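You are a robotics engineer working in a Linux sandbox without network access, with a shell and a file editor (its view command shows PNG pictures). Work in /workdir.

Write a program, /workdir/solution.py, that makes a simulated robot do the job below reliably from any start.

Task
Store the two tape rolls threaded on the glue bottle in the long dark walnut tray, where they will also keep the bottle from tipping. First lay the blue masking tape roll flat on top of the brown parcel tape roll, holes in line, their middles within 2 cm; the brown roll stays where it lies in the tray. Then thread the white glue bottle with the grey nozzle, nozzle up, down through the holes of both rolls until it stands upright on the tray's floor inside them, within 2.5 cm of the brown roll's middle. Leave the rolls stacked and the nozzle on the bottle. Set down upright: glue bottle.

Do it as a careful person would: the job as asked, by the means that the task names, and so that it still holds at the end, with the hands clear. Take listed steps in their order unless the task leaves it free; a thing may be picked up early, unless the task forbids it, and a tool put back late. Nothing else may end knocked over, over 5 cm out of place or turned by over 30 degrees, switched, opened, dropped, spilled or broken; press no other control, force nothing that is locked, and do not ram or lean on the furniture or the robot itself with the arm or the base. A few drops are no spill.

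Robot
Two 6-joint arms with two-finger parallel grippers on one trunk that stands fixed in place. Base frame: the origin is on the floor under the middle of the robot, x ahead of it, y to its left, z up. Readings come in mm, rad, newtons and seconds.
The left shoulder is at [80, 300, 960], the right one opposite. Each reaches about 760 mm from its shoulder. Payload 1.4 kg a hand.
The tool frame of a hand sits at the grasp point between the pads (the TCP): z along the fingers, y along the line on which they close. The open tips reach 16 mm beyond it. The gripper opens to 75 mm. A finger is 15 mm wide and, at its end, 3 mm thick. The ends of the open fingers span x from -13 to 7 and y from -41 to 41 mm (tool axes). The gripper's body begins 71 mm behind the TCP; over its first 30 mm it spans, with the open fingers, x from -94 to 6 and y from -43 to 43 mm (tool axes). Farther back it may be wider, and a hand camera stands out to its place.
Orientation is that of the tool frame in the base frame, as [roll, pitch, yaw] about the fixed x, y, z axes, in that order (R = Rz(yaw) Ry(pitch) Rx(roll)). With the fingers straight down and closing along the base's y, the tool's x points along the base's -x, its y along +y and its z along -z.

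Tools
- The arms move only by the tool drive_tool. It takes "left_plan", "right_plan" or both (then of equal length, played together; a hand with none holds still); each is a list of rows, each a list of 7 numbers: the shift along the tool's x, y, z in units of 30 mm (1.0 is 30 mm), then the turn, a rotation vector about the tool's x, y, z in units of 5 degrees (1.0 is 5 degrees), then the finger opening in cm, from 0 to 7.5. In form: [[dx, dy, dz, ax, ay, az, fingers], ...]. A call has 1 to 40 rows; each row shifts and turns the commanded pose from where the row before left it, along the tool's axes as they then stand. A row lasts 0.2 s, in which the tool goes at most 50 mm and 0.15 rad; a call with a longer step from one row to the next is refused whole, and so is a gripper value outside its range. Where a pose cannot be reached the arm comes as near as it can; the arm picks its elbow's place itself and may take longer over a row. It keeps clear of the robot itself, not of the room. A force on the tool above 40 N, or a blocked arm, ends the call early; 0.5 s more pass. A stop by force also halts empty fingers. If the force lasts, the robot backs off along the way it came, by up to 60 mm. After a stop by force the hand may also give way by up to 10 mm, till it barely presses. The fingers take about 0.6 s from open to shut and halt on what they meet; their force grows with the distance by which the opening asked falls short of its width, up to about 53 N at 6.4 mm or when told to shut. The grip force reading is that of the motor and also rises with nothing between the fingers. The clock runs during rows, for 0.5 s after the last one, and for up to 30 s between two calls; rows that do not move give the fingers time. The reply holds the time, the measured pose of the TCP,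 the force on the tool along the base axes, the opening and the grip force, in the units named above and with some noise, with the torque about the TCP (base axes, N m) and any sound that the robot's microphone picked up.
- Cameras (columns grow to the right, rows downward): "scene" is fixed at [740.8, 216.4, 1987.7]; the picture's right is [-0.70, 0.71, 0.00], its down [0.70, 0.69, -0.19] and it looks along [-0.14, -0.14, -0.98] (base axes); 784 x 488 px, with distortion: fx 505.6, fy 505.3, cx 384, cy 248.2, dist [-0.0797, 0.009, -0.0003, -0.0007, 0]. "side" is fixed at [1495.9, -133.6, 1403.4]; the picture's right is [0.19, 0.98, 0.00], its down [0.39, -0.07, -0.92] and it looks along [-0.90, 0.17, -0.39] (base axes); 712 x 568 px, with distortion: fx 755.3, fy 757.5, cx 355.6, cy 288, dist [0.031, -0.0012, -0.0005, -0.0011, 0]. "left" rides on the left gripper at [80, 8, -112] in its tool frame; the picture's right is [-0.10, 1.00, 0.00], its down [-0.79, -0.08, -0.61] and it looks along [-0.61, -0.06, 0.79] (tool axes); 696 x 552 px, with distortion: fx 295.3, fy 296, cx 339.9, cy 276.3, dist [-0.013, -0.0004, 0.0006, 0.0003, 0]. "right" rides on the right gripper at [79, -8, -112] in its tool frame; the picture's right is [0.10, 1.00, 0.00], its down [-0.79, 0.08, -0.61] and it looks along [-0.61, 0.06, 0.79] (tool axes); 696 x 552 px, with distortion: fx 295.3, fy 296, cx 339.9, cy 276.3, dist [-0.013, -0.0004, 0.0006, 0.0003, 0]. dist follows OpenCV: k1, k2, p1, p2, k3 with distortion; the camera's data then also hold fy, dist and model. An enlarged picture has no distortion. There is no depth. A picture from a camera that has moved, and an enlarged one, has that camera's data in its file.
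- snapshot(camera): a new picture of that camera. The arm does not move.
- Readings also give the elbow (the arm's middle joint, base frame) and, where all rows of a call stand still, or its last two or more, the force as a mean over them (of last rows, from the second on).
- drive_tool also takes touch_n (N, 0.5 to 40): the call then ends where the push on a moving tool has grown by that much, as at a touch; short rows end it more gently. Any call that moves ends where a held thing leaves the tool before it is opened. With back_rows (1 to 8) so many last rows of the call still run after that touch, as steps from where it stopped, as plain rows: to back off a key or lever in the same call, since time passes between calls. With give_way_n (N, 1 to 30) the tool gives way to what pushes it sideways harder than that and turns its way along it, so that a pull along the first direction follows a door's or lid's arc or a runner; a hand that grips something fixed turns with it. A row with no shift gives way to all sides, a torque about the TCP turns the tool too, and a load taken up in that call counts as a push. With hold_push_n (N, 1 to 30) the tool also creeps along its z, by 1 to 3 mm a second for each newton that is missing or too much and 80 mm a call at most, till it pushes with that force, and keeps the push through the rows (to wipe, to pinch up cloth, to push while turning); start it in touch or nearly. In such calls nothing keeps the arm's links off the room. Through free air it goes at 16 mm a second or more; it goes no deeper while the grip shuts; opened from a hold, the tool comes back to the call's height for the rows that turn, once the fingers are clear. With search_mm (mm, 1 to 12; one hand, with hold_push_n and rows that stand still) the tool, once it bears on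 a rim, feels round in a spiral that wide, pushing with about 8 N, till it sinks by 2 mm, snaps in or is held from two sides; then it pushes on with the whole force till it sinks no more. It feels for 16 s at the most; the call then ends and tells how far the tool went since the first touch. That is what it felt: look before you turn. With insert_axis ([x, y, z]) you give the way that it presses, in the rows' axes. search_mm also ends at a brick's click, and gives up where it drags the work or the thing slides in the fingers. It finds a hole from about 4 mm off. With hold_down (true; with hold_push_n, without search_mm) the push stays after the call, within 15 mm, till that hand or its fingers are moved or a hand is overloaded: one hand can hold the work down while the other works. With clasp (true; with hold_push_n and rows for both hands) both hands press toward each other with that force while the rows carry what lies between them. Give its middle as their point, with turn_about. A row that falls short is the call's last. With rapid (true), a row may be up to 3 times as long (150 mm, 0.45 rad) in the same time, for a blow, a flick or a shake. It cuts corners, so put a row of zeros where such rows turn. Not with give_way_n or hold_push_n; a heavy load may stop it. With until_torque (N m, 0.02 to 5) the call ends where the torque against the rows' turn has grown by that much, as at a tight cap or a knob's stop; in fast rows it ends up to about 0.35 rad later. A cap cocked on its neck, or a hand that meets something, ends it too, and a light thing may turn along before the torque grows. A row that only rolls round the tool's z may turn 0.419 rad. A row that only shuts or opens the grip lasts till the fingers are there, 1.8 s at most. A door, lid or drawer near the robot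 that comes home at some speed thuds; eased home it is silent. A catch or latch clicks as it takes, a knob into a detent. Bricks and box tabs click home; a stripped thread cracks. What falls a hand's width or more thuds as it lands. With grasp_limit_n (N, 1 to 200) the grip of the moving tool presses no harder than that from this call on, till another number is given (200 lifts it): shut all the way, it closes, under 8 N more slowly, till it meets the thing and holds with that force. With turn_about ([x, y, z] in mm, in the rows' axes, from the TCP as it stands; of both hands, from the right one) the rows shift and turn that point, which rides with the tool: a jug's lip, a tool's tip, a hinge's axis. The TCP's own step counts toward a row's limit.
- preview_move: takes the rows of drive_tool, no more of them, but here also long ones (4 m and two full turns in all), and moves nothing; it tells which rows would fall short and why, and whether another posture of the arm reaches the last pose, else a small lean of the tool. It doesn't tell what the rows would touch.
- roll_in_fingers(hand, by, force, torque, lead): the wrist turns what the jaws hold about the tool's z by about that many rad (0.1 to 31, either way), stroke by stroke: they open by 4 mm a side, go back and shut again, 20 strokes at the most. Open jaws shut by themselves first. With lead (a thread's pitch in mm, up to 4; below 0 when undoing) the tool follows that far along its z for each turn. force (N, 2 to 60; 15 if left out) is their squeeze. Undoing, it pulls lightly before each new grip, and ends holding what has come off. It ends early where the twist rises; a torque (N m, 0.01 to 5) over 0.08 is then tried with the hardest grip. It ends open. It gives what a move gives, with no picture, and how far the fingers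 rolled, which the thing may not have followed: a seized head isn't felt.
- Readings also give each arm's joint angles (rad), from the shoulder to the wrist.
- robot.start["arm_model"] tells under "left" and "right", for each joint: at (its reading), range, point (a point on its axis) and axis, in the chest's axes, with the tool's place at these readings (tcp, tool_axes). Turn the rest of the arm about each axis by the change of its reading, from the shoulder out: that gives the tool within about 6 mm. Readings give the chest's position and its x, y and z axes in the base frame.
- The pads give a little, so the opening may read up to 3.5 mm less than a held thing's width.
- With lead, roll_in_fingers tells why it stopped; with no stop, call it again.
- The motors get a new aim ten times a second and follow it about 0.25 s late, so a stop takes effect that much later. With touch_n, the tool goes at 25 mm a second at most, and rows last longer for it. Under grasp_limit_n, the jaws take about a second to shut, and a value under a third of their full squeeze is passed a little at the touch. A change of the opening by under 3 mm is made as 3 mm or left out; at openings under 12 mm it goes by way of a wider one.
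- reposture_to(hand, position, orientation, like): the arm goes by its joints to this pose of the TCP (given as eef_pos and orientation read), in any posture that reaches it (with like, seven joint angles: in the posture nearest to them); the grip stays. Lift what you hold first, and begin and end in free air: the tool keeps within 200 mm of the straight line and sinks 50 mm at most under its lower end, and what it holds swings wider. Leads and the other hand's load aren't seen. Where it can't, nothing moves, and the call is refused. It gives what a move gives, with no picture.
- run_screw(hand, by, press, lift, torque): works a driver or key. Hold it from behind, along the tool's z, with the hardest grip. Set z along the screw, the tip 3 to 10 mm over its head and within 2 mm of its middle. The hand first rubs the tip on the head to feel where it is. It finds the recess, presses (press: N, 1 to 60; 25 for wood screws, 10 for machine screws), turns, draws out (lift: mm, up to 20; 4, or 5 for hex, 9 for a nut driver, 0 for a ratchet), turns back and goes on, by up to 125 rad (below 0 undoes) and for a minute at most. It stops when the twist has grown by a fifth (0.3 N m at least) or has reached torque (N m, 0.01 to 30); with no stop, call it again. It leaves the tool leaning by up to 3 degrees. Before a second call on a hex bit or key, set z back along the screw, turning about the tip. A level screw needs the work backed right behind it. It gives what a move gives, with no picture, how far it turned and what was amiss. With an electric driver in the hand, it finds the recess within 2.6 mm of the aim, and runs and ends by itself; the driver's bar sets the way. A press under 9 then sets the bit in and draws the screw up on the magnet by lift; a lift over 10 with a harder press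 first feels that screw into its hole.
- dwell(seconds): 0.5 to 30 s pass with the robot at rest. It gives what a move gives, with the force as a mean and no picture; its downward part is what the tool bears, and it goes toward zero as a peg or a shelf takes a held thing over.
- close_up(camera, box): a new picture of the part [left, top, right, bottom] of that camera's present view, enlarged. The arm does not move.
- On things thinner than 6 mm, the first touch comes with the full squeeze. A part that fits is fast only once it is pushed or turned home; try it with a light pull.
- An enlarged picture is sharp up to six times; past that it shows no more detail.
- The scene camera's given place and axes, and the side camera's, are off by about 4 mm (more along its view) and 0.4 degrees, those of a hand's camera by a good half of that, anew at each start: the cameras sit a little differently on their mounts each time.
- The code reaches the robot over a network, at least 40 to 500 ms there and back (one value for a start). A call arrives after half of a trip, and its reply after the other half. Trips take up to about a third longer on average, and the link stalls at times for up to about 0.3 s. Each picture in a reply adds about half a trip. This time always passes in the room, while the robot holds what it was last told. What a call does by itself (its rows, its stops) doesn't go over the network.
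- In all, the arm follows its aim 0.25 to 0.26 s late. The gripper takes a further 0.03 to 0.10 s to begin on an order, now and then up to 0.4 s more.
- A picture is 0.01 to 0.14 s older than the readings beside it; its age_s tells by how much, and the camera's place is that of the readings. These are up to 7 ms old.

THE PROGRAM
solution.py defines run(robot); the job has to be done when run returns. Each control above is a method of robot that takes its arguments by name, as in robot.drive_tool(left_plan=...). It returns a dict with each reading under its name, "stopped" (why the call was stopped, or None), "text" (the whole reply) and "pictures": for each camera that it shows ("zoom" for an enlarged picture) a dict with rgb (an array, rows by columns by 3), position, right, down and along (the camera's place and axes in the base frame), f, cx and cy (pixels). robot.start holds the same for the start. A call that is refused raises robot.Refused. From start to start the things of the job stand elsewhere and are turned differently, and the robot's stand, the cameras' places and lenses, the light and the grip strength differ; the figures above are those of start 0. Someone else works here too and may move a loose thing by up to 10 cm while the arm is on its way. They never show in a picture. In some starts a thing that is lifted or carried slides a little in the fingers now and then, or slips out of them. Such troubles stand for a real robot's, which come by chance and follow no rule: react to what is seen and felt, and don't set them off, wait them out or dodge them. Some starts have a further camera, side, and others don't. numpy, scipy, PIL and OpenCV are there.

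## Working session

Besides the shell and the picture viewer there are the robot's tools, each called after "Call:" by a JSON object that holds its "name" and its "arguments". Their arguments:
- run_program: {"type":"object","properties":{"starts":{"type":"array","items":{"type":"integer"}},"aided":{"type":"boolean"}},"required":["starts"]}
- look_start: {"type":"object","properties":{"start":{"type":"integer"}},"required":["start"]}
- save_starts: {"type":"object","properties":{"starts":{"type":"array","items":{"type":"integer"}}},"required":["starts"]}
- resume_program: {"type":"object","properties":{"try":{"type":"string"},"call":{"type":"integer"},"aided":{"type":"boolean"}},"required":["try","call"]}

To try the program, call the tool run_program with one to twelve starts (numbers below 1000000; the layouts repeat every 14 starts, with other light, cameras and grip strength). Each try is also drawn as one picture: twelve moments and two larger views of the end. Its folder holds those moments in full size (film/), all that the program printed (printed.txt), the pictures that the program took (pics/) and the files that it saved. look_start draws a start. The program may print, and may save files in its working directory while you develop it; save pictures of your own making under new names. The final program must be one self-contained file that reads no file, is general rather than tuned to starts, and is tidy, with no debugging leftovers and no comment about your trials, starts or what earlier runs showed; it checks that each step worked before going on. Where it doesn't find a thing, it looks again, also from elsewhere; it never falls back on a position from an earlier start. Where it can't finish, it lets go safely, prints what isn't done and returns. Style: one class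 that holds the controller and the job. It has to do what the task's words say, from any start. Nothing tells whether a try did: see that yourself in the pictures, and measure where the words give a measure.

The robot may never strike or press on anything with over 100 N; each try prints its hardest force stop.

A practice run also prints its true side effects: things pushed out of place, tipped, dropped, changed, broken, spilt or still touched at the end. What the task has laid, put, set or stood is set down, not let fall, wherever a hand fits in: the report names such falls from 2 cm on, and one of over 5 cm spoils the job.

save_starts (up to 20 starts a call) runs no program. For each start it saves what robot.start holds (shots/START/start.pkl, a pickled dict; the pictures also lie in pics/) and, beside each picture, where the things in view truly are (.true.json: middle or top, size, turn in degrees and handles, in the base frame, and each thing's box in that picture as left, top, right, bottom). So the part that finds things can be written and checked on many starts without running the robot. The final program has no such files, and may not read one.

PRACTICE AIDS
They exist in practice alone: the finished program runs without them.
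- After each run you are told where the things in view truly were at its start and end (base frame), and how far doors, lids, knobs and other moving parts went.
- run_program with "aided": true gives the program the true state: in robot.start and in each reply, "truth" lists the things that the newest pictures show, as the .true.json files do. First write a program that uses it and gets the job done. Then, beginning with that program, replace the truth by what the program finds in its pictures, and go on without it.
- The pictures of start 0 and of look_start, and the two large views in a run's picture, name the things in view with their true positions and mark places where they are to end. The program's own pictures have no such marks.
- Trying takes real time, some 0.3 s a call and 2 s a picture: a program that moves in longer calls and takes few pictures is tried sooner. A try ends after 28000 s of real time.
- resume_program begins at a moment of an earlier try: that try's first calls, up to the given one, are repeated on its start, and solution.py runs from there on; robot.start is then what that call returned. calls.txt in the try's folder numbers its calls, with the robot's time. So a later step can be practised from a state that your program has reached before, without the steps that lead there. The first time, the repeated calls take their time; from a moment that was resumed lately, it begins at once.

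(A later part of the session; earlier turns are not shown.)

```bash
cd /workdir && ls && wc -l head.py body.py && cat head.py
```

```text
aided_v1.py
body.py
c1.py
c2.py
cam.py
core.py
e1.py
e1.txt
e2.py
e3.py
e4.py
e5.py
e6.py
e7.py
e8.py
g1.py
g2.py
head.py
j1.py
k1.py
k2.py
k3.py
kin.py
l1.py
mk.py
mont.py
p1.py
pics
r1.py
runs
shots
sol.py
solution.py
start0
t1.py
t2.py
tools_overview.py
v1.py
v2.py
view
vis.py
  414 head.py
  548 body.py
  962 total
"""Stacks the blue tape roll on the brown one in the tray and threads the glue bottle through both.

Things are found by laying their outlines on the edges in a picture. The overhead camera tells where they
are; the same outlines in a hand's camera tell how far that hand truly lies from its readings.
Lengths are in mm, poses are 4 x 4 matrices in the base frame, and a thing's origin is the middle of its foot.
"""
import itertools

import cv2
import numpy as np
from scipy.spatial import ConvexHull
from scipy.spatial.transform import Rotation

UP = np.array([0.0, 0.0, 1.0])
BENCH = 860.0
FLOOR = BENCH + 6.0

# Round things have a profile from the foot up: (radius, height, whether a line shows there).
# Their face is a ring (radius, height) whose tone counts by the weights (blue, bright, red).
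BLUE = dict(name="blue roll", hole=38.0, radius=56.0, height=25.0, weight=1.0, centre=12.5,
            opening=44.0, width=18.5, release=38.0, approach=[(22, 90, (0, 8)), (0, 36, (0, 4))],
            face=(48, 25), tone=(0.5, 0, 0), sure=0.5,
            profile=[(56, 0, 1), (56, 25, 1), (41, 25, 1), (38, 25, 1)])
BROWN = dict(name="brown roll", hole=37.0, radius=55.0, height=48.0,
             face=(46, 48), tone=(-0.5, 0, 0), sure=0.45,
             profile=[(54.3, 0, 1), (54.3, 48, 1), (37.5, 48, 1)])
BOTTLE = dict(name="glue bottle", hole=-1.0, radius=27.0, height=176.0, weight=2.8, centre=65.0,
              opening=68.0, width=51.0, release=73.0,
              approach=[(130, 50, (0, -10, -20)), (70, 35, (0, -8)), (0, 20, (0, 3))],
              face=(21, 126), tone=(-0.5, 0.15, 0), sure=0.35,
              profile=[(23.5, 0.3, 1), (27, 3.5, 0), (27, 25.7, 1), (27, 95.3, 1), (27, 111, 0), (22, 125.5, 0),
                       (12.5, 133.5, 0), (12.5, 135, 0), (14.5, 135, 1), (14.5, 151, 1), (6.8, 151.8, 1),
                       (6.5, 156, 0), (2.1, 176, 1)])
# The tray's walls as spans in x, y and z.
TRAY = dict(name="tray", tone=(0, 0, 2.5), sure=0.45,
            walls=[((-245, 245), (84.5, 100), (0, 70)), ((-245, -229.5), (-84.5, 84.5), (0, 70)),
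                   ((229.5, 245), (-84.5, 84.5), (0, 70)), ((-245, 245), (-100, -84.5), (0, 97))])

AWKWARD = 1.0       # the cost from which a pose is too near to something, or too far for the arm
HANDS = ("left", "right")
JOINTS = [0, 1, 3, 4, 5, 6]
FRICTION = np.array([4, 13, 9, 7, 5, 5]) * 1e-3             # rad by which a joint stops short of its aim
STIFFNESS = np.array([80, 80, 80, 12, 12, 12]) * 1e3        # N mm / rad
JOINT_DOUBT = np.radians([0.6, 0.6, 0.6, 2.5, 2.5, 2.5])    # how far the joints may lie from their readings
SHIFT_DOUBT = np.array([11.0, 11.0, 7.0])                   # and the arm from where the overhead camera has it


# ---------------------------------------------------------------- geometry

def unit(v):
    return v / np.linalg.norm(v, axis=-1, keepdims=True)


def grid(*axes):
    return np.array(list(itertools.product(*axes)), float)


def ring(radius, height, count=24):
    a = np.arange(count) * 2 * np.pi / count
    return np.c_[radius * np.cos(a), radius * np.sin(a), np.full(count, height)]


def turn(rotvec):
    return Rotation.from_rotvec(rotvec).as_matrix()


def pose(position, rotation=np.eye(3)):
    result = np.zeros(np.broadcast_shapes(np.shape(position)[:-1], rotation.shape[:-2]) + (4, 4))
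    result[..., :3, :3], result[..., :3, 3], result[..., 3, 3] = rotation, position, 1.0
    return result


def standing(foot, axis=UP):
    """The pose of a round thing from its foot and its axis."""
    pivot = np.cross(UP, axis)
    return pose(foot, turn(pivot * np.arccos(np.clip(axis[2], -1, 1)) / (np.linalg.norm(pivot) + 1e-12)))


def pointing(heading, tilt):
    """The rotation of a tool that points along a heading, tilted up from straight down (degrees)."""
    return Rotation.from_euler("ZY", [heading, 180 - tilt], degrees=True).as_matrix()


def placed(frame, points):
    return points @ np.swapaxes(frame[..., :3, :3], -1, -2) + (frame[:, None, :3, 3] if frame.ndim > 2 else frame[:3, 3])


def shifted(frame, shift):
    return pose(shift) @ frame


def nudged(frame, twist):
    """A pose shifted, and turned about its own origin, in base axes."""
    return pose(frame[:3, 3] + twist[..., :3], turn(twist[..., 3:]) @ frame[:3, :3])


def difference(a, b):
    """The twist that nudges pose b to pose a."""
    spin = Rotation.from_matrix(a[..., :3, :3] @ np.swapaxes(b[..., :3, :3], -1, -2)).as_rotvec()
    return np.concatenate([a[..., :3, 3] - b[..., :3, 3], spin], -1)


def apart(a, b):
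    """The level distance between two poses."""
    return np.linalg.norm(a[:2, 3] - b[:2, 3])


def lean_of(frame):
    return np.degrees(np.arccos(np.clip(frame[2, 2], -1, 1)))


def spread_of(shift, rise=0.05, lean=0.02, yaw=0.02):
    """The covariance of a twist from its deviations in mm and degrees."""
    return np.diag(np.r_[shift, shift, rise, np.radians([lean, lean, yaw])] ** 2)


def holding(grasp, frame, headings, lean=0.0, offset=0.0):
    """Tool poses that hold a thing at a pose, by the fingers' headings about its axis (degrees).

    The grasp is the thing's pose in the tool; a lean tips the thing back toward the wrist.
    """
    axis = grasp[:3, 2]
    ahead = unit(UP - axis[2] * axis)
    level = np.array([ahead, np.cross(axis, ahead), axis])
    angles = np.stack(np.broadcast_arrays(headings, -np.asarray(lean)), -1)
    spins = pose(np.zeros(3), Rotation.from_euler("ZY", angles, degrees=True).as_matrix())
    return standing(frame[:3, 3], frame[:3, 2]) @ spins @ pose(offset - level @ grasp[:3, 3], level)


def grasps_of(shape):
    """The ways to hold a thing, and a cost for each by how little of it the pads cover."""
    if shape is BLUE:
        options = grid((25, 35, 40, 44, 48, 52), (-47, 47))
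        tools = [pose([0, wall, 20], pointing(0, tilt)) for tilt, wall in options]
        return np.linalg.inv(tools), np.zeros(len(tools))
    options = grid((55, 65, 72, 76, 80, 84), (0, 15, 24, 31), (94, 100, 106))
    tools = [pose(height * UP + depth * pointing(0, tilt)[:, 2], pointing(0, tilt)) for tilt, depth, height in options]
    return np.linalg.inv(tools), 0.012 * (options[:, 2] - 94)


def hand_parts(opening, lens):
    """Corners of the convex parts of a hand in its tool frame, fingers first and camera last."""
    plate = np.array([(7, 0, 16), (-8, 0, 16), (-62, 0, -38), (-92, 0, -48), (-92, 0, -71), (10, 0, -71),
                      (7, 3.5, 16), (-8, 3.5, 16), (10, 22, -60), (10, 22, -71), (-92, 12, -52), (-92, 12, -71)])
    camera = placed(lens, grid((-12, 12), (-12, 12), (-26, -2)))
    return [(plate + [0, opening / 2, 0]) * [1, -1, 1],
            plate + [0, opening / 2, 0],
            grid((-94, 6), (-46, 46), (-90, -68)),
            np.vstack([ring(30, z, 8) for z in (-197, -90)]) - [44, 0, 0],
            np.vstack([ring(30, x, 8)[:, ::-1] for x in (-140, -70)]) - [0, 0, 167],
            grid((-15, 80), camera[:, 1].mean() + np.array([-6, 6]), (-128, -116)),
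            camera]


def skin(parts):
    """Points along the edges of convex parts."""
    points = []
    for corners in parts:
        edges = {tuple(sorted(pair)) for face in ConvexHull(corners).simplices
                 for pair in itertools.combinations(face, 2)}
        points += [np.linspace(corners[a], corners[b], 6) for a, b in sorted(edges)]
    points = np.vstack(points)
    return points[np.unique(np.round(points / 7), axis=0, return_index=True)[1]]


def distance_to(shape, frame, points):
    """The distance of points from a thing, below zero inside it."""
    local = placed(np.linalg.inv(frame), points)
    if shape is TRAY:
        beyond = [np.abs(local - np.mean(spans, 1)) - np.ptp(spans, axis=1) / 2 for spans in shape["walls"]]
    else:
        radius, height = np.hypot(local[..., 0], local[..., 1]), local[..., 2]
        beyond = [np.stack([np.maximum(radius - shape["radius"], shape["hole"] - radius),
                            np.maximum(-height, height - shape["height"])], -1)]
    return np.min([np.linalg.norm(np.maximum(b, 0), axis=-1) + np.minimum(b.max(-1), 0) for b in beyond], 0)


# ---------------------------------------------------------------- arms

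def arm_model(start, hand):
    given = start["arm_model"][hand]
    chest = pose(start["chest position"], np.array(start["chest axes"]).T)
    at, limits, points, axes = (np.array(given[key], float)[JOINTS] for key in ("at", "range", "point", "axis"))
    links = np.diff(points[1:4], axis=0)
    limits[2, 0] = at[2] - np.arccos(unit(links[0]) @ unit(links[1])) + 0.08    # the elbow stays on its bent side
    tool = pose(given["tcp"], Rotation.from_matrix(np.array(given["tool_axes"]).T).as_matrix())
    return dict(at=at, limits=limits, points=placed(chest, points), axes=unit(axes) @ chest[:3, :3].T,
                tool=chest @ tool, reach=np.linalg.norm(links, axis=1).sum())


def chain(model, q):
    """The tool's pose, its Jacobian and the joints' places at joint angles."""
    rotation, shift = np.broadcast_to(np.eye(3), q.shape[:-1] + (3, 3)), 0.0
    points, axes = [], []
    for point, axis, angle in zip(model["points"], model["axes"], (q - model["at"]).T):
        points.append(rotation @ point + shift)
        axes.append(rotation @ axis)
        rotation = rotation @ turn(np.multiply.outer(angle, axis))
        shift = points[-1] - rotation @ point
    tool = pose(shift, rotation) @ model["tool"]
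    points, axes = np.stack(points, -2), np.stack(axes, -2)
    columns = np.concatenate([np.cross(axes, tool[..., None, :3, 3] - points), axes], -1)
    return tool, np.swapaxes(columns, -1, -2), points


def solve(model, tools, q):
    """Joint angles for tool poses, from a first guess, and by how much they miss."""
    scale = np.array([1, 1, 1, 200, 200, 200])
    q = np.broadcast_to(q, tools.shape[:-2] + (6,))
    for _ in range(30):
        reached, jacobian, _ = chain(model, q)
        miss = difference(tools, reached) * scale
        if np.abs(miss).max() < 0.02:
            break
        rows = np.swapaxes(jacobian, -1, -2) * scale
        step = np.linalg.solve(rows @ np.swapaxes(rows, -1, -2) + 30 * np.eye(6), rows @ miss[..., None])[..., 0]
        q = np.clip(q + step / np.maximum(1, np.abs(step).max(-1, keepdims=True) / 0.4), *model["limits"].T)
    return q, np.linalg.norm(miss, axis=-1)


# ---------------------------------------------------------------- outlines

def in_sight(points, eye, parts):
    """Whether the sight lines to the points pass all the convex parts."""
    free = np.ones(len(points), bool)
    end = 1 - 1.5 / np.linalg.norm(points - eye, axis=1)
    for corners in parts:
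        faces = ConvexHull(corners).equations
        rate = (points - eye) @ faces[:, :3].T + 1e-9
        crossing = -(faces[:, :3] @ eye + faces[:, 3]) / rate
        enter, leave = np.where(rate < 0, crossing, 0).max(1), np.where(rate > 0, crossing, 1).min(1)
        free &= np.maximum(enter, 0) >= np.minimum(leave, end)
    return free


def hidden_by(shape, points, eye):
    """Whether a thing hides the points from the eye, all in its own frame."""
    if shape is TRAY:
        return ~in_sight(points, eye, [grid(*spans) for spans in shape["walls"]])
    r, z, _ = np.array(shape["profile"], float).T
    way = points[:, None] + unit(eye - points)[:, None] * np.geomspace(2, 220, 48)[:, None]
    radius = np.hypot(way[..., 0], way[..., 1])
    wall = np.interp(way[..., 2], z + 1e-3 * np.arange(len(z)), r, left=0, right=0)
    return ((radius < wall - 0.4) & (radius > shape["hole"] + 0.6)).any(1)


def round_lines(shape, eye, spacing):
    r, z, marked = np.array(shape["profile"], float).T
    far, bearing = np.hypot(eye[0], eye[1]), np.arctan2(eye[1], eye[0])
    dr, dz = np.diff(r), np.diff(z)
    for i in range(len(r)):
        out = ring(1, 0, max(8, int(2 * np.pi * r[i] / spacing)))
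        if not marked[i]:
            facing = [dz[k] * (out @ eye - r[i]) > dr[k] * (eye[2] - z[i]) for k in (i - 1, i)]
            out = out[facing[0] != facing[1]]
        yield r[i] * out + z[i] * UP, np.cross(UP, out)
    for i in np.flatnonzero(dz > 1.5):
        grazing = (r[i] + dr[i] / dz[i] * (eye[2] - z[i])) / max(far, 1e-6)
        if abs(grazing) < 1:
            count = int(np.ceil(np.hypot(dr[i], dz[i] * far / np.linalg.norm(eye)) / spacing))
            share = (np.arange(count)[:, None] + 0.5) / count
            for a in bearing + np.arccos(grazing) * np.array([-1, 1]):
                out = np.array([np.cos(a), np.sin(a), 0])
                along = dr[i] * out + dz[i] * UP
                yield r[i] * out + z[i] * UP + share * along, np.tile(unit(along), (count, 1))


def tray_lines(walls, spacing):
    for spans in walls:
        axes, long = list(spans), int(np.ptp(spans[1]) > np.ptp(spans[0]))
        axes[long] = np.arange(spans[long][0] + 10, spans[long][1] - 10, 3 * spacing)
        points = grid(*axes)
        inner = np.abs(points[:, 1 - long]) == np.abs(spans[1 - long]).min()
        points[inner, 2] = np.maximum(points[inner, 2], FLOOR - BENCH)
        yield points, np.tile(np.eye(3)[long], (len(points), 1))


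def outline(pic, shape, frame, spacing):
    """Points and tangents, in a thing's frame, of the lines that it turns to a camera."""
    eye = placed(np.linalg.inv(frame), pic["pose"][:3, 3])
    lines = tray_lines(shape["walls"], spacing) if shape is TRAY else round_lines(shape, eye, spacing)
    points, tangents = map(np.vstack, zip(*lines))
    free = ~hidden_by(shape, points, eye)
    return points[free], tangents[free]


def face_of(shape):
    """Points of a thing that show its telling tone."""
    if shape is TRAY:
        cores = [[(low + 3, high - 3) for low, high in spans] for spans in shape["walls"]]
        return np.vstack([points for points, _ in tray_lines(cores, 15.0)])
    return ring(*shape["face"])


# ---------------------------------------------------------------- pictures

def camera_pose(pic):
    return pose(pic["position"], np.array([pic["right"], pic["down"], pic["along"]]).T)


def project(pic, points):
    """Pixels of base-frame points."""
    seen = placed(np.linalg.inv(pic["pose"]), points)
    x, y = np.moveaxis(seen[..., :2] / np.maximum(seen[..., 2:], 1.0), -1, 0)
    k1, k2, p1, p2, _ = pic.get("dist", np.zeros(5))
    r2 = np.minimum(x * x + y * y, 3.0)
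    gain = 1 + k1 * r2 + k2 * r2 * r2
    u = x * gain + 2 * p1 * x * y + p2 * (r2 + 2 * x * x)
    v = y * gain + 2 * p2 * x * y + p1 * (r2 + 2 * y * y)
    return np.stack([pic["cx"] + pic["f"] * u, pic["cy"] + pic.get("fy", pic["f"]) * v], -1)


def sample(image, pixels):
    """Values of a float image at a 2-d array of pixels; zero outside it."""
    pixels = pixels.astype(np.float32)
    return cv2.remap(image, pixels[..., 0], pixels[..., 1], cv2.INTER_LINEAR)


def prepared(pic, correction=np.eye(4), parts=(), things=()):
    """A picture with its camera's pose, what may block its view, its tones and its edges (as double angles)."""
    rgb = pic["rgb"].astype(np.float32)
    image = cv2.GaussianBlur(np.log(rgb + 20), (0, 0), 0.8)
    gx, gy = cv2.Scharr(image, -1, 1, 0) / 32, cv2.Scharr(image, -1, 0, 1) / 32
    edges = np.dstack([(gx * gx - gy * gy).sum(2), 2 * (gx * gy).sum(2)])
    directions = edges / ((gx * gx + gy * gy).sum(2) + 0.03 ** 2)[..., None]
    blue, warm, bright = rgb[..., 2], rgb[..., :2].mean(2), image.mean(2)
    red = image[..., 0] - image[..., 1]
    tones = np.dstack([np.clip(((blue - warm) / (blue + warm + 15) - 0.1) / 0.2, 0, 1), bright - np.median(bright),
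                       np.clip((red - np.median(red)) / 0.25, 0, 1)])
    return dict(pic, pose=correction @ camera_pose(pic), parts=parts, things=things, edges=edges, tones=tones,
                sharp=cv2.GaussianBlur(directions, (0, 0), 0.8), soft=cv2.GaussianBlur(directions, (0, 0), 2.0))


def visible(pic, shape, points):
    """Whether points of a thing lie in a picture with nothing known in front of them."""
    eye, pixels = pic["pose"][:3, 3], project(pic, points)
    free = ((pixels > 3) & (pixels < np.array(pic["rgb"].shape[1::-1]) - 4)).all(1)
    free &= in_sight(points, eye, pic["parts"])
    for other, frame in pic["things"]:
        if other is not shape:
            inverse = np.linalg.inv(frame)
            free &= ~hidden_by(other, placed(inverse, points), placed(inverse, eye))
    return free


def visible_outline(pic, shape, frame, spacing):
    """The part of an outline that shows in a picture, or None if that is too little to go by."""
    points, tangents = outline(pic, shape, frame, spacing)
    free = visible(pic, shape, placed(frame, points))
    return (points[free], tangents[free]) if free.mean() > (0.08 if shape is TRAY else 0.25) else None


def edge_normals(pic, frame, points, tangents):
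    """Pixels of lines, their normals there, and these as double angles."""
    pixels = project(pic, placed(frame, points))
    v, u = unit(project(pic, placed(frame, points + 0.3 * tangents)) - pixels + 1e-9).T
    return pixels, np.c_[u, -v], np.c_[u * u - v * v, -2 * u * v]


def agreement(pic, field, frames, points, wanted):
    """For each pose, the mean product of a field of the picture at a thing's points with what is wanted there."""
    return np.concatenate([(sample(pic[field], project(pic, placed(part, points))) * wanted).sum(-1).mean(-1)
                           for part in np.array_split(frames, len(frames) // 2000 + 1)])


def refine(pic, shape, guess, spread, twist):
    """Draws a thing's outline onto the picture's edges. Returns score, twist from the guess and its information."""
    prior = np.linalg.inv(spread)
    for reach in (6, 4, 4, 3, 2, 2):
        frame = nudged(guess, twist)
        lines = visible_outline(pic, shape, frame, 3.0)
        if lines is None:
            return 0.0, twist, np.zeros((6, 6))
        pixels, normal, wanted = edge_normals(pic, frame, *lines)
        offsets = np.arange(-reach, reach + 0.01, 0.25)
        across = sample(pic["edges"], pixels[:, None] + offsets[:, None] * normal[:, None])
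        strength = np.sqrt(np.maximum((across * wanted[:, None]).sum(-1), 0))
        peaks = (strength >= np.roll(strength, 1, 1)) & (strength > np.roll(strength, -1, 1))
        peaks[:, [0, -1]] = False
        merit = peaks * strength / (strength + 0.06) * np.exp(-(offsets / reach) ** 2)
        weight, gap = merit.max(1), offsets[merit.argmax(1)]
        slope = 1e4 * ((project(pic, placed(nudged(frame, 1e-4 * np.eye(6)), lines[0])) - pixels) * normal).sum(2).T
        change = np.zeros(6)
        for _ in range(5):
            trust = 0.25 * weight / (1 + ((gap - slope @ change) / (0.3 * reach)) ** 2) ** 2
            information = slope.T @ (slope * trust[:, None])
            change = np.linalg.solve(information + prior, slope.T @ (trust * gap) - prior @ twist)
        twist = twist + change
    return agreement(pic, "sharp", nudged(guess, twist[None]), lines[0], wanted)[0], twist, information


def locate(pic, shape, guess, spread):
    """Finds a thing near a guessed pose. Returns score, twist from the guess and its information."""
    lines = visible_outline(pic, shape, guess, 5.0)
    if lines is None:
        return 0.0, np.zeros(6), np.zeros((6, 6))
    draws = np.random.default_rng(0).normal(size=(6000, 6)) * np.linspace(0, 2, 6000)[:, None] ** 0.5
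    twists = draws @ np.linalg.cholesky(spread).T
    scores = agreement(pic, "soft", nudged(guess, twists), lines[0], edge_normals(pic, guess, *lines)[2])
    fits = [refine(pic, shape, guess, spread, twists[i]) for i in np.argsort(-scores)[[0, 1, 3, 7]]]
    return max(fits, key=lambda fit: fit[0] - 0.002 * fit[1] @ np.linalg.solve(spread, fit[1]))


def sweep(pic, shape, frames, shifts):
    """Slides a thing about from each of some poses. Returns the best pose from each, the likeliest first."""
    found, face = [], face_of(shape)
    for frame in frames:
        lines = outline(pic, shape, frame, 6.0)
        trials = frame @ pose(shifts) if shape is TRAY else shifted(frame, shifts)
        scores = (agreement(pic, "sharp", trials, lines[0], edge_normals(pic, frame, *lines)[2])
                  + agreement(pic, "tones", trials, face, shape["tone"]))
        found.append((scores.max(), trials[scores.argmax()]))
    return sorted(found, key=lambda entry: -entry[0])
```

```bash
cd /workdir && cat body.py
```

```text
# ---------------------------------------------------------------- the job

class TapeStorer:
    """Controller and job. A step that goes wrong raises RuntimeError; the hand backs out and the job looks again."""

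    def __init__(self, robot):
        self.robot, self.reply = robot, dict(robot.start)
        self.model = {hand: arm_model(robot.start, hand) for hand in HANDS}
        self.lens = {hand: np.linalg.inv(self.reading(hand)) @ camera_pose(robot.start["pictures"][hand])
                     for hand in HANDS}
        self.aim = {hand: self.joints(hand) for hand in HANDS}              # commanded joint angles
        self.adrift = set()                                                 # hands whose last call was cut short
        self.opening = {hand: self.gap(hand) for hand in HANDS}
        self.trim = {hand: np.zeros(6) for hand in HANDS}
        # A hand's error is six joint offsets and a shift; its doubt also covers the twist of the thing it is after.
        self.error = {hand: np.zeros(9) for hand in HANDS}
        self.doubt = {hand: np.diag(np.r_[JOINT_DOUBT, SHIFT_DOUBT, np.zeros(6)] ** 2) for hand in HANDS}
        self.learnt_at = dict(self.aim)
        self.where, self.unsure = {}, {}                                    # by name: pose and its covariance
        self.tall_wall_votes = 0.0
        self.hand, self.shape, self.grasp = None, None, None                # at work, on what, and its pose in the tool
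        self.trail = []                                                     # the way back out of a tight place

    # ---- readings

    def call(self, tool, **arguments):
        reply = getattr(self.robot, tool)(**arguments)
        self.reply.update(reply)
        return reply

    def reading(self, hand):
        return pose(self.reply[hand + "_eef_pos"], Rotation.from_euler("xyz", self.reply[hand + "_orientation"]).as_matrix())

    def joints(self, hand):
        return solve(self.model[hand], self.reading(hand), np.array(self.reply[hand + "_joint angles"])[JOINTS])[0]

    def gap(self, hand):
        return self.reply[hand + "_finger_gap"]

    def tools_at(self, hand, q):
        return shifted(chain(self.model[hand], q + self.error[hand][:6])[0], self.error[hand][6:])

    def tool(self, hand):
        """Where a hand truly is, as far as known."""
        return self.tools_at(hand, self.joints(hand))

    def joints_for(self, hand, tools):
        """The readings at which a hand truly has these poses, and by how much they miss."""
        q, miss = solve(self.model[hand], shifted(tools, -self.error[hand][6:]), self.model[hand]["at"])
        return q - self.error[hand][:6], miss

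    def place_of(self, shape):
        if shape is self.shape and self.grasp is not None:
            return self.tool(self.hand) @ self.grasp
        return self.where[shape["name"]]

    def things(self):
        return [(shape, self.place_of(shape)) for shape in (TRAY, BROWN, BLUE, BOTTLE) if shape["name"] in self.where]

    # ---- moving

    def drive(self, hand, aims, pace):
        """Moves the command through joint angles, in rows of at most pace mm."""
        model, path = self.model[hand], [self.aim[hand]]
        for aim in aims:
            tools = chain(model, np.linspace(path[-1], aim, 9))[0]
            steps = np.linalg.norm(difference(tools[1:], tools[:-1]).reshape(8, 2, 3), axis=2) / [pace, 0.1]
            path += list(np.linspace(path[-1], aim, int(8 * steps.max()) + 2)[1:])
        for first in range(0, len(path) - 1, 40):
            part = np.array(path[first:first + 41])
            tools = chain(model, part)[0]
            steps = difference(np.linalg.inv(tools[:-1]) @ tools[1:], np.eye(4))
            rows = np.c_[steps[:, :3] / 30, np.degrees(steps[:, 3:]) / 5, np.full(len(steps), self.opening[hand] / 10)]
            reply = self.call("drive_tool", **{hand + "_plan": rows.tolist()})
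            self.aim[hand] = part[-1]
            if reply["stopped"] or "out of reach" in reply["text"]:
                self.aim[hand] = self.joints(hand)
                self.adrift.add(hand)
                raise RuntimeError(f"the {hand} arm was stopped ({reply['stopped'] or 'out of reach'})")

    def aim_for(self, hand, goal, before, press):
        """The command that brings soft, sticky joints to a goal, with the load held up or pressed down."""
        jacobian = chain(self.model[hand], goal)[1]
        lift = -press * jacobian[2]
        if hand == self.hand and self.grasp is not None and not press:
            lever = self.tools_at(hand, goal)[:3, :3] @ placed(self.grasp, self.shape["centre"] * UP)
            lift = self.shape["weight"] * (jacobian[2] + np.cross(jacobian[3:].T, lever)[:, 2])
        aim = goal + lift / STIFFNESS + FRICTION * np.clip((goal - before) / 0.003, -1, 1) + self.trim[hand]
        return np.clip(aim, *self.model[hand]["limits"].T)

    def move(self, hand, tools, pace=25.0, corrections=0, press=0.0):
        """Takes a hand through true poses, then corrects it at the last one. Returns how far it is from there."""
        goals, misses = self.joints_for(hand, np.array(tools))
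        if misses.max() > 6:
            raise RuntimeError(f"the {hand} arm cannot reach there")
        for left in range(corrections, -1, -1):
            befores = [self.joints(hand), *goals[:-1]]
            self.drive(hand, [self.aim_for(hand, *pair, press) for pair in zip(goals, befores)], pace)
            goals = goals[-1:]
            off = difference(self.tool(hand), self.tools_at(hand, goals[0]))
            distance = np.linalg.norm(off[:3])
            if not left or distance < 1.6 and np.linalg.norm(off[3:]) < 0.012:
                break
            if distance > 18:
                raise RuntimeError(f"something is in the {hand} hand's way")
            self.trim[hand] += np.clip(0.35 * (goals[0] - self.joints(hand)), -0.008, 0.008)
        return off[:3]

    def fingers(self, hand, opening):
        self.opening[hand] = opening
        self.call("drive_tool", **{hand + "_plan": [[0, 0, 0, 0, 0, 0, opening / 10]] * 4})

    def regain(self, hand):
        """After a call that was cut short, sets the command to a known pose again."""
        if hand in self.adrift:
            q = self.joints(hand)
            aim = self.aim_for(hand, q, q, 0.0)
            tool = chain(self.model[hand], aim)[0]
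            self.call("reposture_to", hand=hand, position=tool[:3, 3].tolist(), like=self.reply[hand + "_joint angles"],
                      orientation=Rotation.from_matrix(tool[:3, :3]).as_euler("xyz").tolist())
            self.aim[hand] = aim
            self.adrift.discard(hand)

    # ---- choosing poses

    def crowding(self, hand, tools, opening, ignored=None, grasp=None):
        """A cost for each tool pose that is about 1 where the hand, or what it holds, touches something."""
        parts = hand_parts(opening, self.lens[hand])
        groups = [(skin(parts[:2]), 12, 12), (skin(parts[2:]), -8, 0)]       # points, leeway to the bench, to a roll
        if grasp is not None:
            heights = np.linspace(0, ignored["height"], 6)
            groups.append((placed(grasp, np.vstack([ring(ignored["radius"], z) for z in heights])), 0, 0))
        cost = 0.0
        for points, to_bench, to_roll in groups:
            points = placed(tools, points)
            gaps = [points[..., 2].min(-1) - BENCH + to_bench]
            gaps += [distance_to(shape, frame, points).min(-1) + to_roll * (shape["name"].endswith("roll"))
                     for shape, frame in self.things() if shape is not ignored]
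            cost += np.exp(-np.maximum(gaps, -20) / 7).sum(0)
        return cost

    def strain(self, hand, q):
        """A cost for each set of readings that is about 1 at full stretch or at a joint's limit."""
        model = self.model[hand]
        places = chain(model, q)[2]
        slack = model["reach"] - np.linalg.norm(places[:, 3] - places[:, 1], axis=1)
        margin = np.delete(np.minimum(q - model["limits"][:, 0], model["limits"][:, 1] - q), 2, axis=1).min(1)
        return np.exp(-slack / 6) + np.exp(-np.maximum(margin, -0.1) / 0.05)

    def cost(self, hand, tools, opening, ignored):
        model, cost = self.model[hand], np.full(len(tools), 99.0)
        wrists = placed(tools, np.array([[-44.0, 0, -200]]))[:, 0]
        near = np.flatnonzero((np.linalg.norm(wrists - model["points"][1], axis=1) < model["reach"] + 100)
                              & (wrists[:, 2] > BENCH + 60))
        if len(near):
            q, miss = self.joints_for(hand, tools[near])
            near, q = near[miss < 1], q[miss < 1]
        if len(near):
            cost[near] = self.strain(hand, q) + self.crowding(hand, tools[near], opening, ignored)
        return cost

    def eased(self, hand, tool, backs, leans, ignored):
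        """The pose itself or, where the arm has it easier so, one drawn back or tipped by some of these amounts."""
        options = grid(backs, leans)
        back = unit((self.model[hand]["points"][1] - tool[:3, 3]) * [1, 1, 0])
        tools = nudged(tool, np.c_[options[:, :1] * back, -np.radians(options[:, 1:]) * tool[:3, 1]])
        costs = self.cost(hand, tools, self.width(hand), ignored) + np.abs(options) @ [0.004, 0.015]
        return tools[costs.argmin()]

    def width(self, hand):
        return self.opening[hand] or self.gap(hand)

    def travel(self, hand, routes, corrections=0):
        """Takes the clearest of some routes, the earlier ones by preference."""
        grasp = self.grasp if hand == self.hand else None
        ignored = None if grasp is None else self.shape
        costs = []
        for index, route in enumerate(routes):
            goals, misses = self.joints_for(hand, np.array(route))
            stations = [self.joints(hand), *goals]
            q = np.vstack([np.linspace(a, b, 13)[1:] for a, b in zip(stations, stations[1:])])
            crowding = self.crowding(hand, self.tools_at(hand, q), self.width(hand), ignored, grasp).reshape(-1, 12)
            costs.append(crowding[1:].max() + 0.3 * crowding[0].max() + 0.03 * index + 99 * (misses.max() > 3))
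        if min(costs) > 2:
            raise RuntimeError(f"the {hand} hand has no clear way")
        self.move(hand, routes[np.argmin(costs)], corrections=corrections)

    def go(self, hand, goal, corrections=0):
        """Takes an empty hand to a pose, over what is in between."""
        start = self.tool(hand)
        middle = nudged(start, difference(goal, start) / 2)
        routes = [[self.eased(hand, shifted(tool, max(0, height - tool[2, 3]) * UP), (0, 40), (0, 15, 30), None)
                   for tool in (start, middle)] + [goal] for height in BENCH + np.array([120, 160, 210])]
        self.travel(hand, routes, corrections)

    def park(self, hand, outward=0.0):
        side = np.sign(self.model[hand]["points"][1, 1])
        shoulder = self.model[hand]["points"][1]
        self.go(hand, pose([shoulder[0] + 260 - outward / 2, shoulder[1] - side * outward, BENCH + 90],
                           pointing(-side * outward / 5, 15)))

    # ---- looking

    def view(self, camera, around=None):
        """A new picture, enlarged about a point if one is given."""
        if around is None:
            pic = self.call("snapshot", camera=camera)["pictures"][camera]
        else:
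            whole = self.robot.start["pictures"][camera]
            size = np.array(whole["rgb"].shape[1::-1])
            half = size * min(0.5, 150 * whole["f"] / np.linalg.norm(around - whole["position"]) / size[1])
            middle = np.clip(project(dict(whole, pose=camera_pose(whole)), around), half, size - half)
            pic = self.call("close_up", camera=camera, box=[*(middle - half).tolist(), *(middle + half).tolist()])
            pic = pic["pictures"]["zoom"]
        parts, cube = [], grid(*[(-30, 30)] * 3)
        for hand in HANDS:
            own = hand_parts(self.gap(hand), self.lens[hand])
            parts += [placed(self.tool(hand), corners) for corners in (own[:5] if hand == camera else own)]
            places = chain(self.model[hand], self.joints(hand))[2]
            parts.append(np.vstack([cube + places[2], cube + places[3]]))
        correction = self.tool(camera) @ np.linalg.inv(self.reading(camera)) if camera in HANDS else np.eye(4)
        return prepared(pic, correction, parts, self.things())

    def learn(self, hand, pic, shape, sign, noise=None):
        """Updates a hand's error from where a thing shows: sign is 1 if the thing rides on the hand, -1 if the camera does.

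        Without a noise of its own, the thing is the one that the hand is after, and its pose is updated too.
        """
        q, frame = self.joints(hand), self.place_of(shape)
        drift = (0.08 * JOINT_DOUBT) ** 2 + (0.7 * JOINT_DOUBT * (q - self.learnt_at[hand])) ** 2
        doubt = self.doubt[hand] + np.diag(np.r_[drift, np.full(3, 0.5), np.zeros(6)])
        effect = np.c_[chain(self.model[hand], q + self.error[hand][:6])[1], np.eye(6, 3)]
        effect[:3] += np.cross(effect[3:].T, frame[:3, 3] - self.tool(hand)[:3, 3]).T
        effect = np.c_[sign * effect, np.eye(6) * (noise is None)]
        spread = effect @ doubt @ effect.T + (0 if noise is None else noise)
        score, twist, information = locate(pic, shape, frame, spread)
        if score < shape["sure"]:
            return False
        gain = doubt @ effect.T @ np.linalg.inv(spread)
        self.error[hand] = self.error[hand] + (gain @ twist)[:9]
        self.doubt[hand] = doubt - gain @ (spread - np.linalg.inv(np.linalg.inv(spread) + information)) @ gain.T
        self.learnt_at[hand] = q
        if noise is None:
            self.where[shape["name"]] = nudged(frame, (gain @ twist)[9:])
        return True

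    def confirm(self, shape, frame, spread, camera="scene", pic=None):
        """Looks closely for a thing near a pose, and notes where it is if it is there."""
        pic = pic or self.view(camera, placed(frame, shape["height"] / 2 * UP))
        score, twist, _ = locate(pic, shape, frame, spread)
        frame = nudged(frame, twist)
        face = placed(frame, face_of(shape))
        face = face[visible(pic, shape, face)]
        blue = len(face) > 2 and sample(pic["tones"], project(pic, face)[None])[0, :, 0].mean() > 0.4
        if score < shape["sure"] or len(face) > 2 and blue != (shape is BLUE):
            return False
        self.where[shape["name"]] = frame
        self.unsure[shape["name"]] = spread_of(1.2 if camera == "scene" else 15, 0.5, 0.2)
        return True

    def still_there(self, shape):
        return self.confirm(shape, self.place_of(shape), spread_of(2.5))

    def viewpoints(self):
        """Cameras to search with, one after the other, with the hands moved out of the way or into place."""
        yield "scene"
        free = [hand for hand in HANDS if hand != self.hand or self.grasp is None]
        for outward in (0.0, 130.0):
            for hand in free:
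                self.park(hand, outward)
            yield "scene"
        if "side" in self.robot.start["pictures"]:
            yield "side"
        for hand in free:
            shoulder = self.model[hand]["points"][1]
            self.go(hand, pose([shoulder[0] + 370, shoulder[1] * 0.85, BENCH + 200], pointing(0, 40)))
            yield hand
            self.park(hand)

    def find(self, shape):
        """Searches the whole bench for a thing."""
        self.where.pop(shape["name"], None)
        steps = np.arange(-50, 50, 2.5)
        levels = [FLOOR] if shape is BROWN else [BENCH]
        for camera in self.viewpoints():
            pic = self.view(camera)
            found = sweep(pic, shape, pose(grid(range(450, 901, 100), range(-550, 551, 100), levels)), grid(steps, steps, [0]))
            tried = [frame for other, frame in self.things() if other is not TRAY and shape is BOTTLE]
            for _, frame in found[:12]:
                if len(tried) < 6 and all(apart(frame, other) > 45 for other in tried):
                    tried.append(frame)
                    if self.confirm(shape, frame, spread_of(3 if camera == "scene" else 12)):
                        return
                    if camera != "scene" and self.confirm(shape, frame, spread_of(3), camera, pic if camera in HANDS else None):
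                        return
        raise LookupError(f"the {shape['name']} was not found")

    def find_tray(self):
        """Finds the tray round the brown roll."""
        pic, foot = self.view("scene"), self.place_of(BROWN)[:3, 3] - (FLOOR - BENCH) * UP
        frame = sweep(pic, TRAY, pose(foot, turn(np.outer(np.radians(np.arange(0, 360, 3)), UP))),
                      grid(range(-174, 175, 6), range(-30, 31, 6), [0]))[0][1]
        steps, fits = np.arange(-10, 10.1, 1), []
        close = self.view("scene", foot)
        for flip in (0, 180):
            yaws = np.radians(flip + np.arange(-2, 2.1, 0.5))
            fits.append(sweep(pic, TRAY, nudged(frame, np.outer(yaws, np.eye(6)[5])), grid(steps, steps, [0]))[0])
        score, twist, _ = locate(close, TRAY, fits[0][1], spread_of(1.5, yaw=0.3))
        if score < TRAY["sure"]:
            raise LookupError("the tray was not found")
        self.where["tray"], self.tall_wall_votes = nudged(fits[0][1], twist), fits[0][0] - fits[1][0]
        self.vote_on_tall_wall(close)

    def vote_on_tall_wall(self, pic):
        """From above, the tray looks much the same either way round: every view of it has a say."""
        frames = [self.where["tray"], nudged(self.where["tray"], np.pi * np.eye(6)[5])]
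        scores = [locate(pic, TRAY, frame, spread_of(2, 2, 0.3, 1))[0] for frame in frames]
        self.tall_wall_votes += scores[0] - scores[1]
        if self.tall_wall_votes < 0:
            self.where["tray"], self.tall_wall_votes = frames[1], -self.tall_wall_votes

    def check_grasp(self, rough=False):
        """Checks that the thing is still held, and sees in the hand's camera how it sits in the fingers."""
        if abs(self.gap(self.hand) - self.shape["width"]) > 9:
            raise RuntimeError(f"the {self.shape['name']} is not held as it should be")
        pic, frame = self.view(self.hand), self.place_of(self.shape)
        for spread in (spread_of(2.5, 3, 3), spread_of(7, 8, 9)):
            score, twist, _ = locate(pic, self.shape, frame, spread)
            if score > self.shape["sure"] + 0.05:
                self.grasp = np.linalg.inv(self.tool(self.hand)) @ nudged(frame, twist)
                return True
        return False

    # ---- planning

    def goal_of(self, shape):
        """Where a thing belongs."""
        brown = self.place_of(BROWN)
        if shape is BLUE:
            return shifted(brown, BROWN["height"] * UP)
        return pose([*(brown[:2, 3] + self.place_of(BLUE)[:2, 3]) / 2, FLOOR])

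    def descent(self, shape, target):
        """Heights above a target at which a thing stops on its way down, and how far it may lean there."""
        if shape is BLUE:
            return [(32, 8), (10, 2)]
        if apart(target, self.place_of(BROWN)) > 30:
            return [(50, 9), (14, 0)]
        rim = BROWN["height"] + BLUE["height"]
        return [(rim + 36, 9), (rim + 11, 6), (rim - 28, 3), (14, 0)]

    def place_costs(self, hand, shape, grasps, target, headings):
        rise, lean = self.descent(shape, target)[0]
        costs = [self.cost(hand, np.concatenate([holding(grasp, frame, headings, tip) for grasp in grasps]), opening, shape)
                 for frame, tip, opening in ((target, 0, shape["release"]), (shifted(target, rise * UP), lean, shape["width"]))]
        return (costs[0] + 0.5 * costs[1]).reshape(len(grasps), -1)

    def plan_pick(self, shape, hands):
        """The hand, grasp and heading that best serve both for picking a thing up and for putting it in its place."""
        grasps, insecurity = grasps_of(shape)
        headings, plans = np.arange(-180, 180, 4.0), []
        for hand in hands:
            tools = np.concatenate([holding(grasp, self.place_of(shape), headings) for grasp in grasps])
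            picks = self.cost(hand, tools, shape["opening"], shape).reshape(len(grasps), -1)
            if picks.min() < AWKWARD:
                places = self.place_costs(hand, shape, grasps, self.goal_of(shape), headings).min(1)
                totals = picks.min(1) + insecurity + np.where(places < AWKWARD, places, 3) + 99 * (picks.min(1) > AWKWARD)
                best = totals.argmin()
                plans.append((totals[best], hand, grasps[best], headings[picks[best].argmin()]))
        if not plans:
            raise RuntimeError(f"no hand can get at the {shape['name']}")
        return min(plans, key=lambda plan: plan[0])[1:]

    def place_heading(self, target):
        """The best heading for setting the held thing down at a target, or None if there is no good one."""
        headings = np.arange(-120, 120, 1.5)
        costs = self.place_costs(self.hand, self.shape, [self.grasp], target, headings)[0]
        return headings[costs.argmin()] if costs.min() < 1.25 * AWKWARD else None

    def over(self, target, heading, rise, lean):
        """The tool pose that holds the thing above a target, leaning no more than the arm's reach calls for."""
        leans = np.linspace(0, lean, 4)
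        tools = holding(self.grasp, shifted(target, rise * UP), heading, leans)
        return tools[(self.cost(self.hand, tools, self.shape["width"], self.shape) + 0.015 * leans).argmin()]

    # ---- steps

    def pick(self, shape):
        hand, grasp, heading = self.plan_pick(shape, HANDS)
        self.hand, self.shape, self.opening[hand] = hand, shape, shape["opening"]

        def approach(back, rise, leans):
            tool = holding(grasp, self.place_of(shape), heading, offset=[-back, 0, rise])
            return self.eased(hand, tool, [0], leans, shape)

        self.go(hand, approach(*shape["approach"][0]))
        before = self.place_of(shape)
        if not self.still_there(shape) or apart(before, self.place_of(shape)) > 5:
            raise RuntimeError(f"the {shape['name']} is no longer where it was")
        self.doubt[hand][9:], self.doubt[hand][:, 9:] = 0, 0
        self.doubt[hand][9:, 9:] = self.unsure[shape["name"]]
        if not self.learn(hand, self.view(hand), shape, -1):
            raise RuntimeError(f"the {hand} hand's camera does not see the {shape['name']} where it should be")
        self.vote_on_tall_wall(self.view(hand))
        _, grasp, heading = self.plan_pick(shape, [hand])
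        for index, stage in enumerate(shape["approach"]):
            tool = approach(*stage)
            off = self.move(hand, [tool], pace=12 if index > 1 else 25, corrections=2 * (index > 0))
            self.trail.append(tool)
            if not self.learn(hand, self.view(hand), shape, -1) and not self.still_there(shape):
                raise RuntimeError(f"the {shape['name']} is no longer where it was")
        tool = holding(grasp, self.place_of(shape), heading)
        off = self.move(hand, [tool], pace=8, corrections=1)
        if np.abs(off).max() > 7:
            raise RuntimeError(f"the {hand} hand did not get round the {shape['name']}")
        self.learn(hand, self.view(hand), shape, -1)
        if np.linalg.norm(difference(self.tool(hand), tool)[:3]) > 3:
            self.move(hand, [tool], pace=8)
        self.fingers(hand, 0)
        if abs(self.gap(hand) - shape["width"]) > 6:
            self.fingers(hand, shape["opening"])
            raise RuntimeError(f"the fingers did not close on the {shape['name']}")
        self.grasp, self.trail = np.linalg.inv(self.tool(hand)) @ self.place_of(shape), []
        self.check_grasp()
        self.move(hand, [self.eased(hand, shifted(self.tool(hand), 35 * UP), (0, 5), (0, 3, 6), shape)], pace=12)

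    def carry(self, target, heading):
        """Brings the held thing above a target."""
        hand, start, foot = self.hand, self.tool(self.hand), self.place_of(self.shape)[2, 3]
        rise, lean = self.descent(self.shape, target)[0]
        routes = []
        for extra in (0, 20, 40, 70):
            lifted = shifted(start, max(0, target[2, 3] + rise + extra - foot) * UP)
            routes.append([self.eased(hand, lifted, (0, 15, 35, 60), (0, 5, 10), self.shape),
                           self.over(target, heading, rise + extra, lean), self.over(target, heading, rise, lean)])
        self.travel(hand, routes, corrections=1)

    def line_up(self):
        """Above the rolls: looks at them and at the held thing once more."""
        hand, shape = self.hand, self.shape
        self.check_grasp()
        pic = self.view("scene", placed(self.place_of(shape), shape["height"] / 2 * UP))
        seen = self.learn(hand, pic, shape, 1, spread_of(1, 4, 1.5))
        if shape is BLUE:
            there = self.learn(hand, self.view(hand), BROWN, -1, spread_of(1.5, 1, 0.5))
        else:
            there = self.confirm(BLUE, self.place_of(BLUE), spread_of(2), pic=pic)
        if not there:
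            raise RuntimeError("the rolls are not seen where they were")
        return seen

    def set_down(self, target, heading):
        """Lowers the held thing from above a target until it stands, lets go and draws the hand clear."""
        hand, shape = self.hand, self.shape
        for index, stage in enumerate(self.descent(shape, target)):
            tool = self.over(target, heading, *stage)
            off = self.move(hand, [tool], pace=10, corrections=(1, 3, 1, 1)[index])
            self.trail.append(tool)
            if index == 1 and self.check_grasp():
                again = self.over(target, heading, *stage)
                if np.linalg.norm(difference(again, self.tool(hand))[:3]) > 2.5:
                    off = self.move(hand, [again], pace=10, corrections=2)
            if off[2] > 9:
                raise RuntimeError(f"the {shape['name']} caught on something on its way down")
        self.move(hand, [holding(self.grasp, shifted(target, -5 * UP), heading)], pace=5, press=0.8)
        height = self.place_of(shape)[2, 3] - target[2, 3]
        if not -8 < height < 8:
            raise RuntimeError(f"the {shape['name']} came to rest {height:.0f} mm off its level")
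        self.release()
        self.where[shape["name"]] = target

    def release(self):
        hand, shape = self.hand, self.shape
        self.where[shape["name"]], self.grasp = self.place_of(shape), None
        self.move(hand, [self.tool(hand)])
        self.fingers(hand, shape["release"])

    def withdraw(self):
        """Leads the working hand back the way it came in; an empty one goes on to its parking place."""
        hand, shape = self.hand, self.shape
        if hand is None:
            return
        if self.grasp is not None and self.gap(hand) < shape["width"] / 2:
            print(f"The {shape['name']} has slipped out of the fingers.")
            self.where[shape["name"]], self.grasp = self.place_of(shape), None
        trail, self.trail = self.trail[::-1], []
        if trail:
            self.move(hand, trail, pace=15)
        self.regain(hand)
        if self.grasp is None:
            tool = self.tool(hand)
            if shape is BOTTLE:
                self.move(hand, [self.eased(hand, shifted(tool, 20 * UP - 90 * unit(tool[:3, 2] * [1, 1, 0])), [0], (0, -10), None)])
            self.park(hand)
            self.hand = self.shape = None

    def deliver(self):
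        shape = self.shape
        self.check_grasp()
        below = BROWN if shape is BLUE else BLUE
        if not self.still_there(below):
            self.find(below)
        heading = self.place_heading(self.goal_of(shape))
        if heading is None:
            raise RuntimeError("relay needed")
        self.carry(self.goal_of(shape), heading)
        self.line_up()
        heading = self.place_heading(self.goal_of(shape))
        if heading is None:
            raise RuntimeError("relay needed")
        self.set_down(self.goal_of(shape), heading)

    def survey(self):
        """Brings the places of the things up to date."""
        if "tray" not in self.where:
            self.find(BROWN)
            self.find_tray()
        for shape in (BLUE, BOTTLE):
            if shape["name"] not in self.where or not self.confirm(shape, self.place_of(shape), spread_of(5)):
                self.find(shape)

    def missing(self):
        """The thing that has to be put in its place next, or None when the job is done."""
        brown, blue, bottle = (self.place_of(shape) for shape in (BROWN, BLUE, BOTTLE))
        threaded = apart(bottle, brown) < 20 and bottle[2, 3] < FLOOR + 8 and lean_of(bottle) < 8
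        stacked = (apart(blue, brown) < (18 if threaded else 8) and lean_of(blue) < 5
                   and abs(blue[2, 3] - FLOOR - BROWN["height"]) < 8)
        return BLUE if not stacked else BOTTLE if not threaded else None

    def run(self):
        for _ in range(8):
            try:
                if self.grasp is None:
                    self.survey()
                    if self.missing() is None:
                        print("Done: the rolls are stacked and the glue bottle stands inside them.")
                        return
                    self.pick(self.missing())
                self.deliver()
            except RuntimeError as trouble:
                print(f"Backing out: {trouble}.")
            self.withdraw()
        print("Not done.")


def run(robot):
    TapeStorer(robot).run()
```

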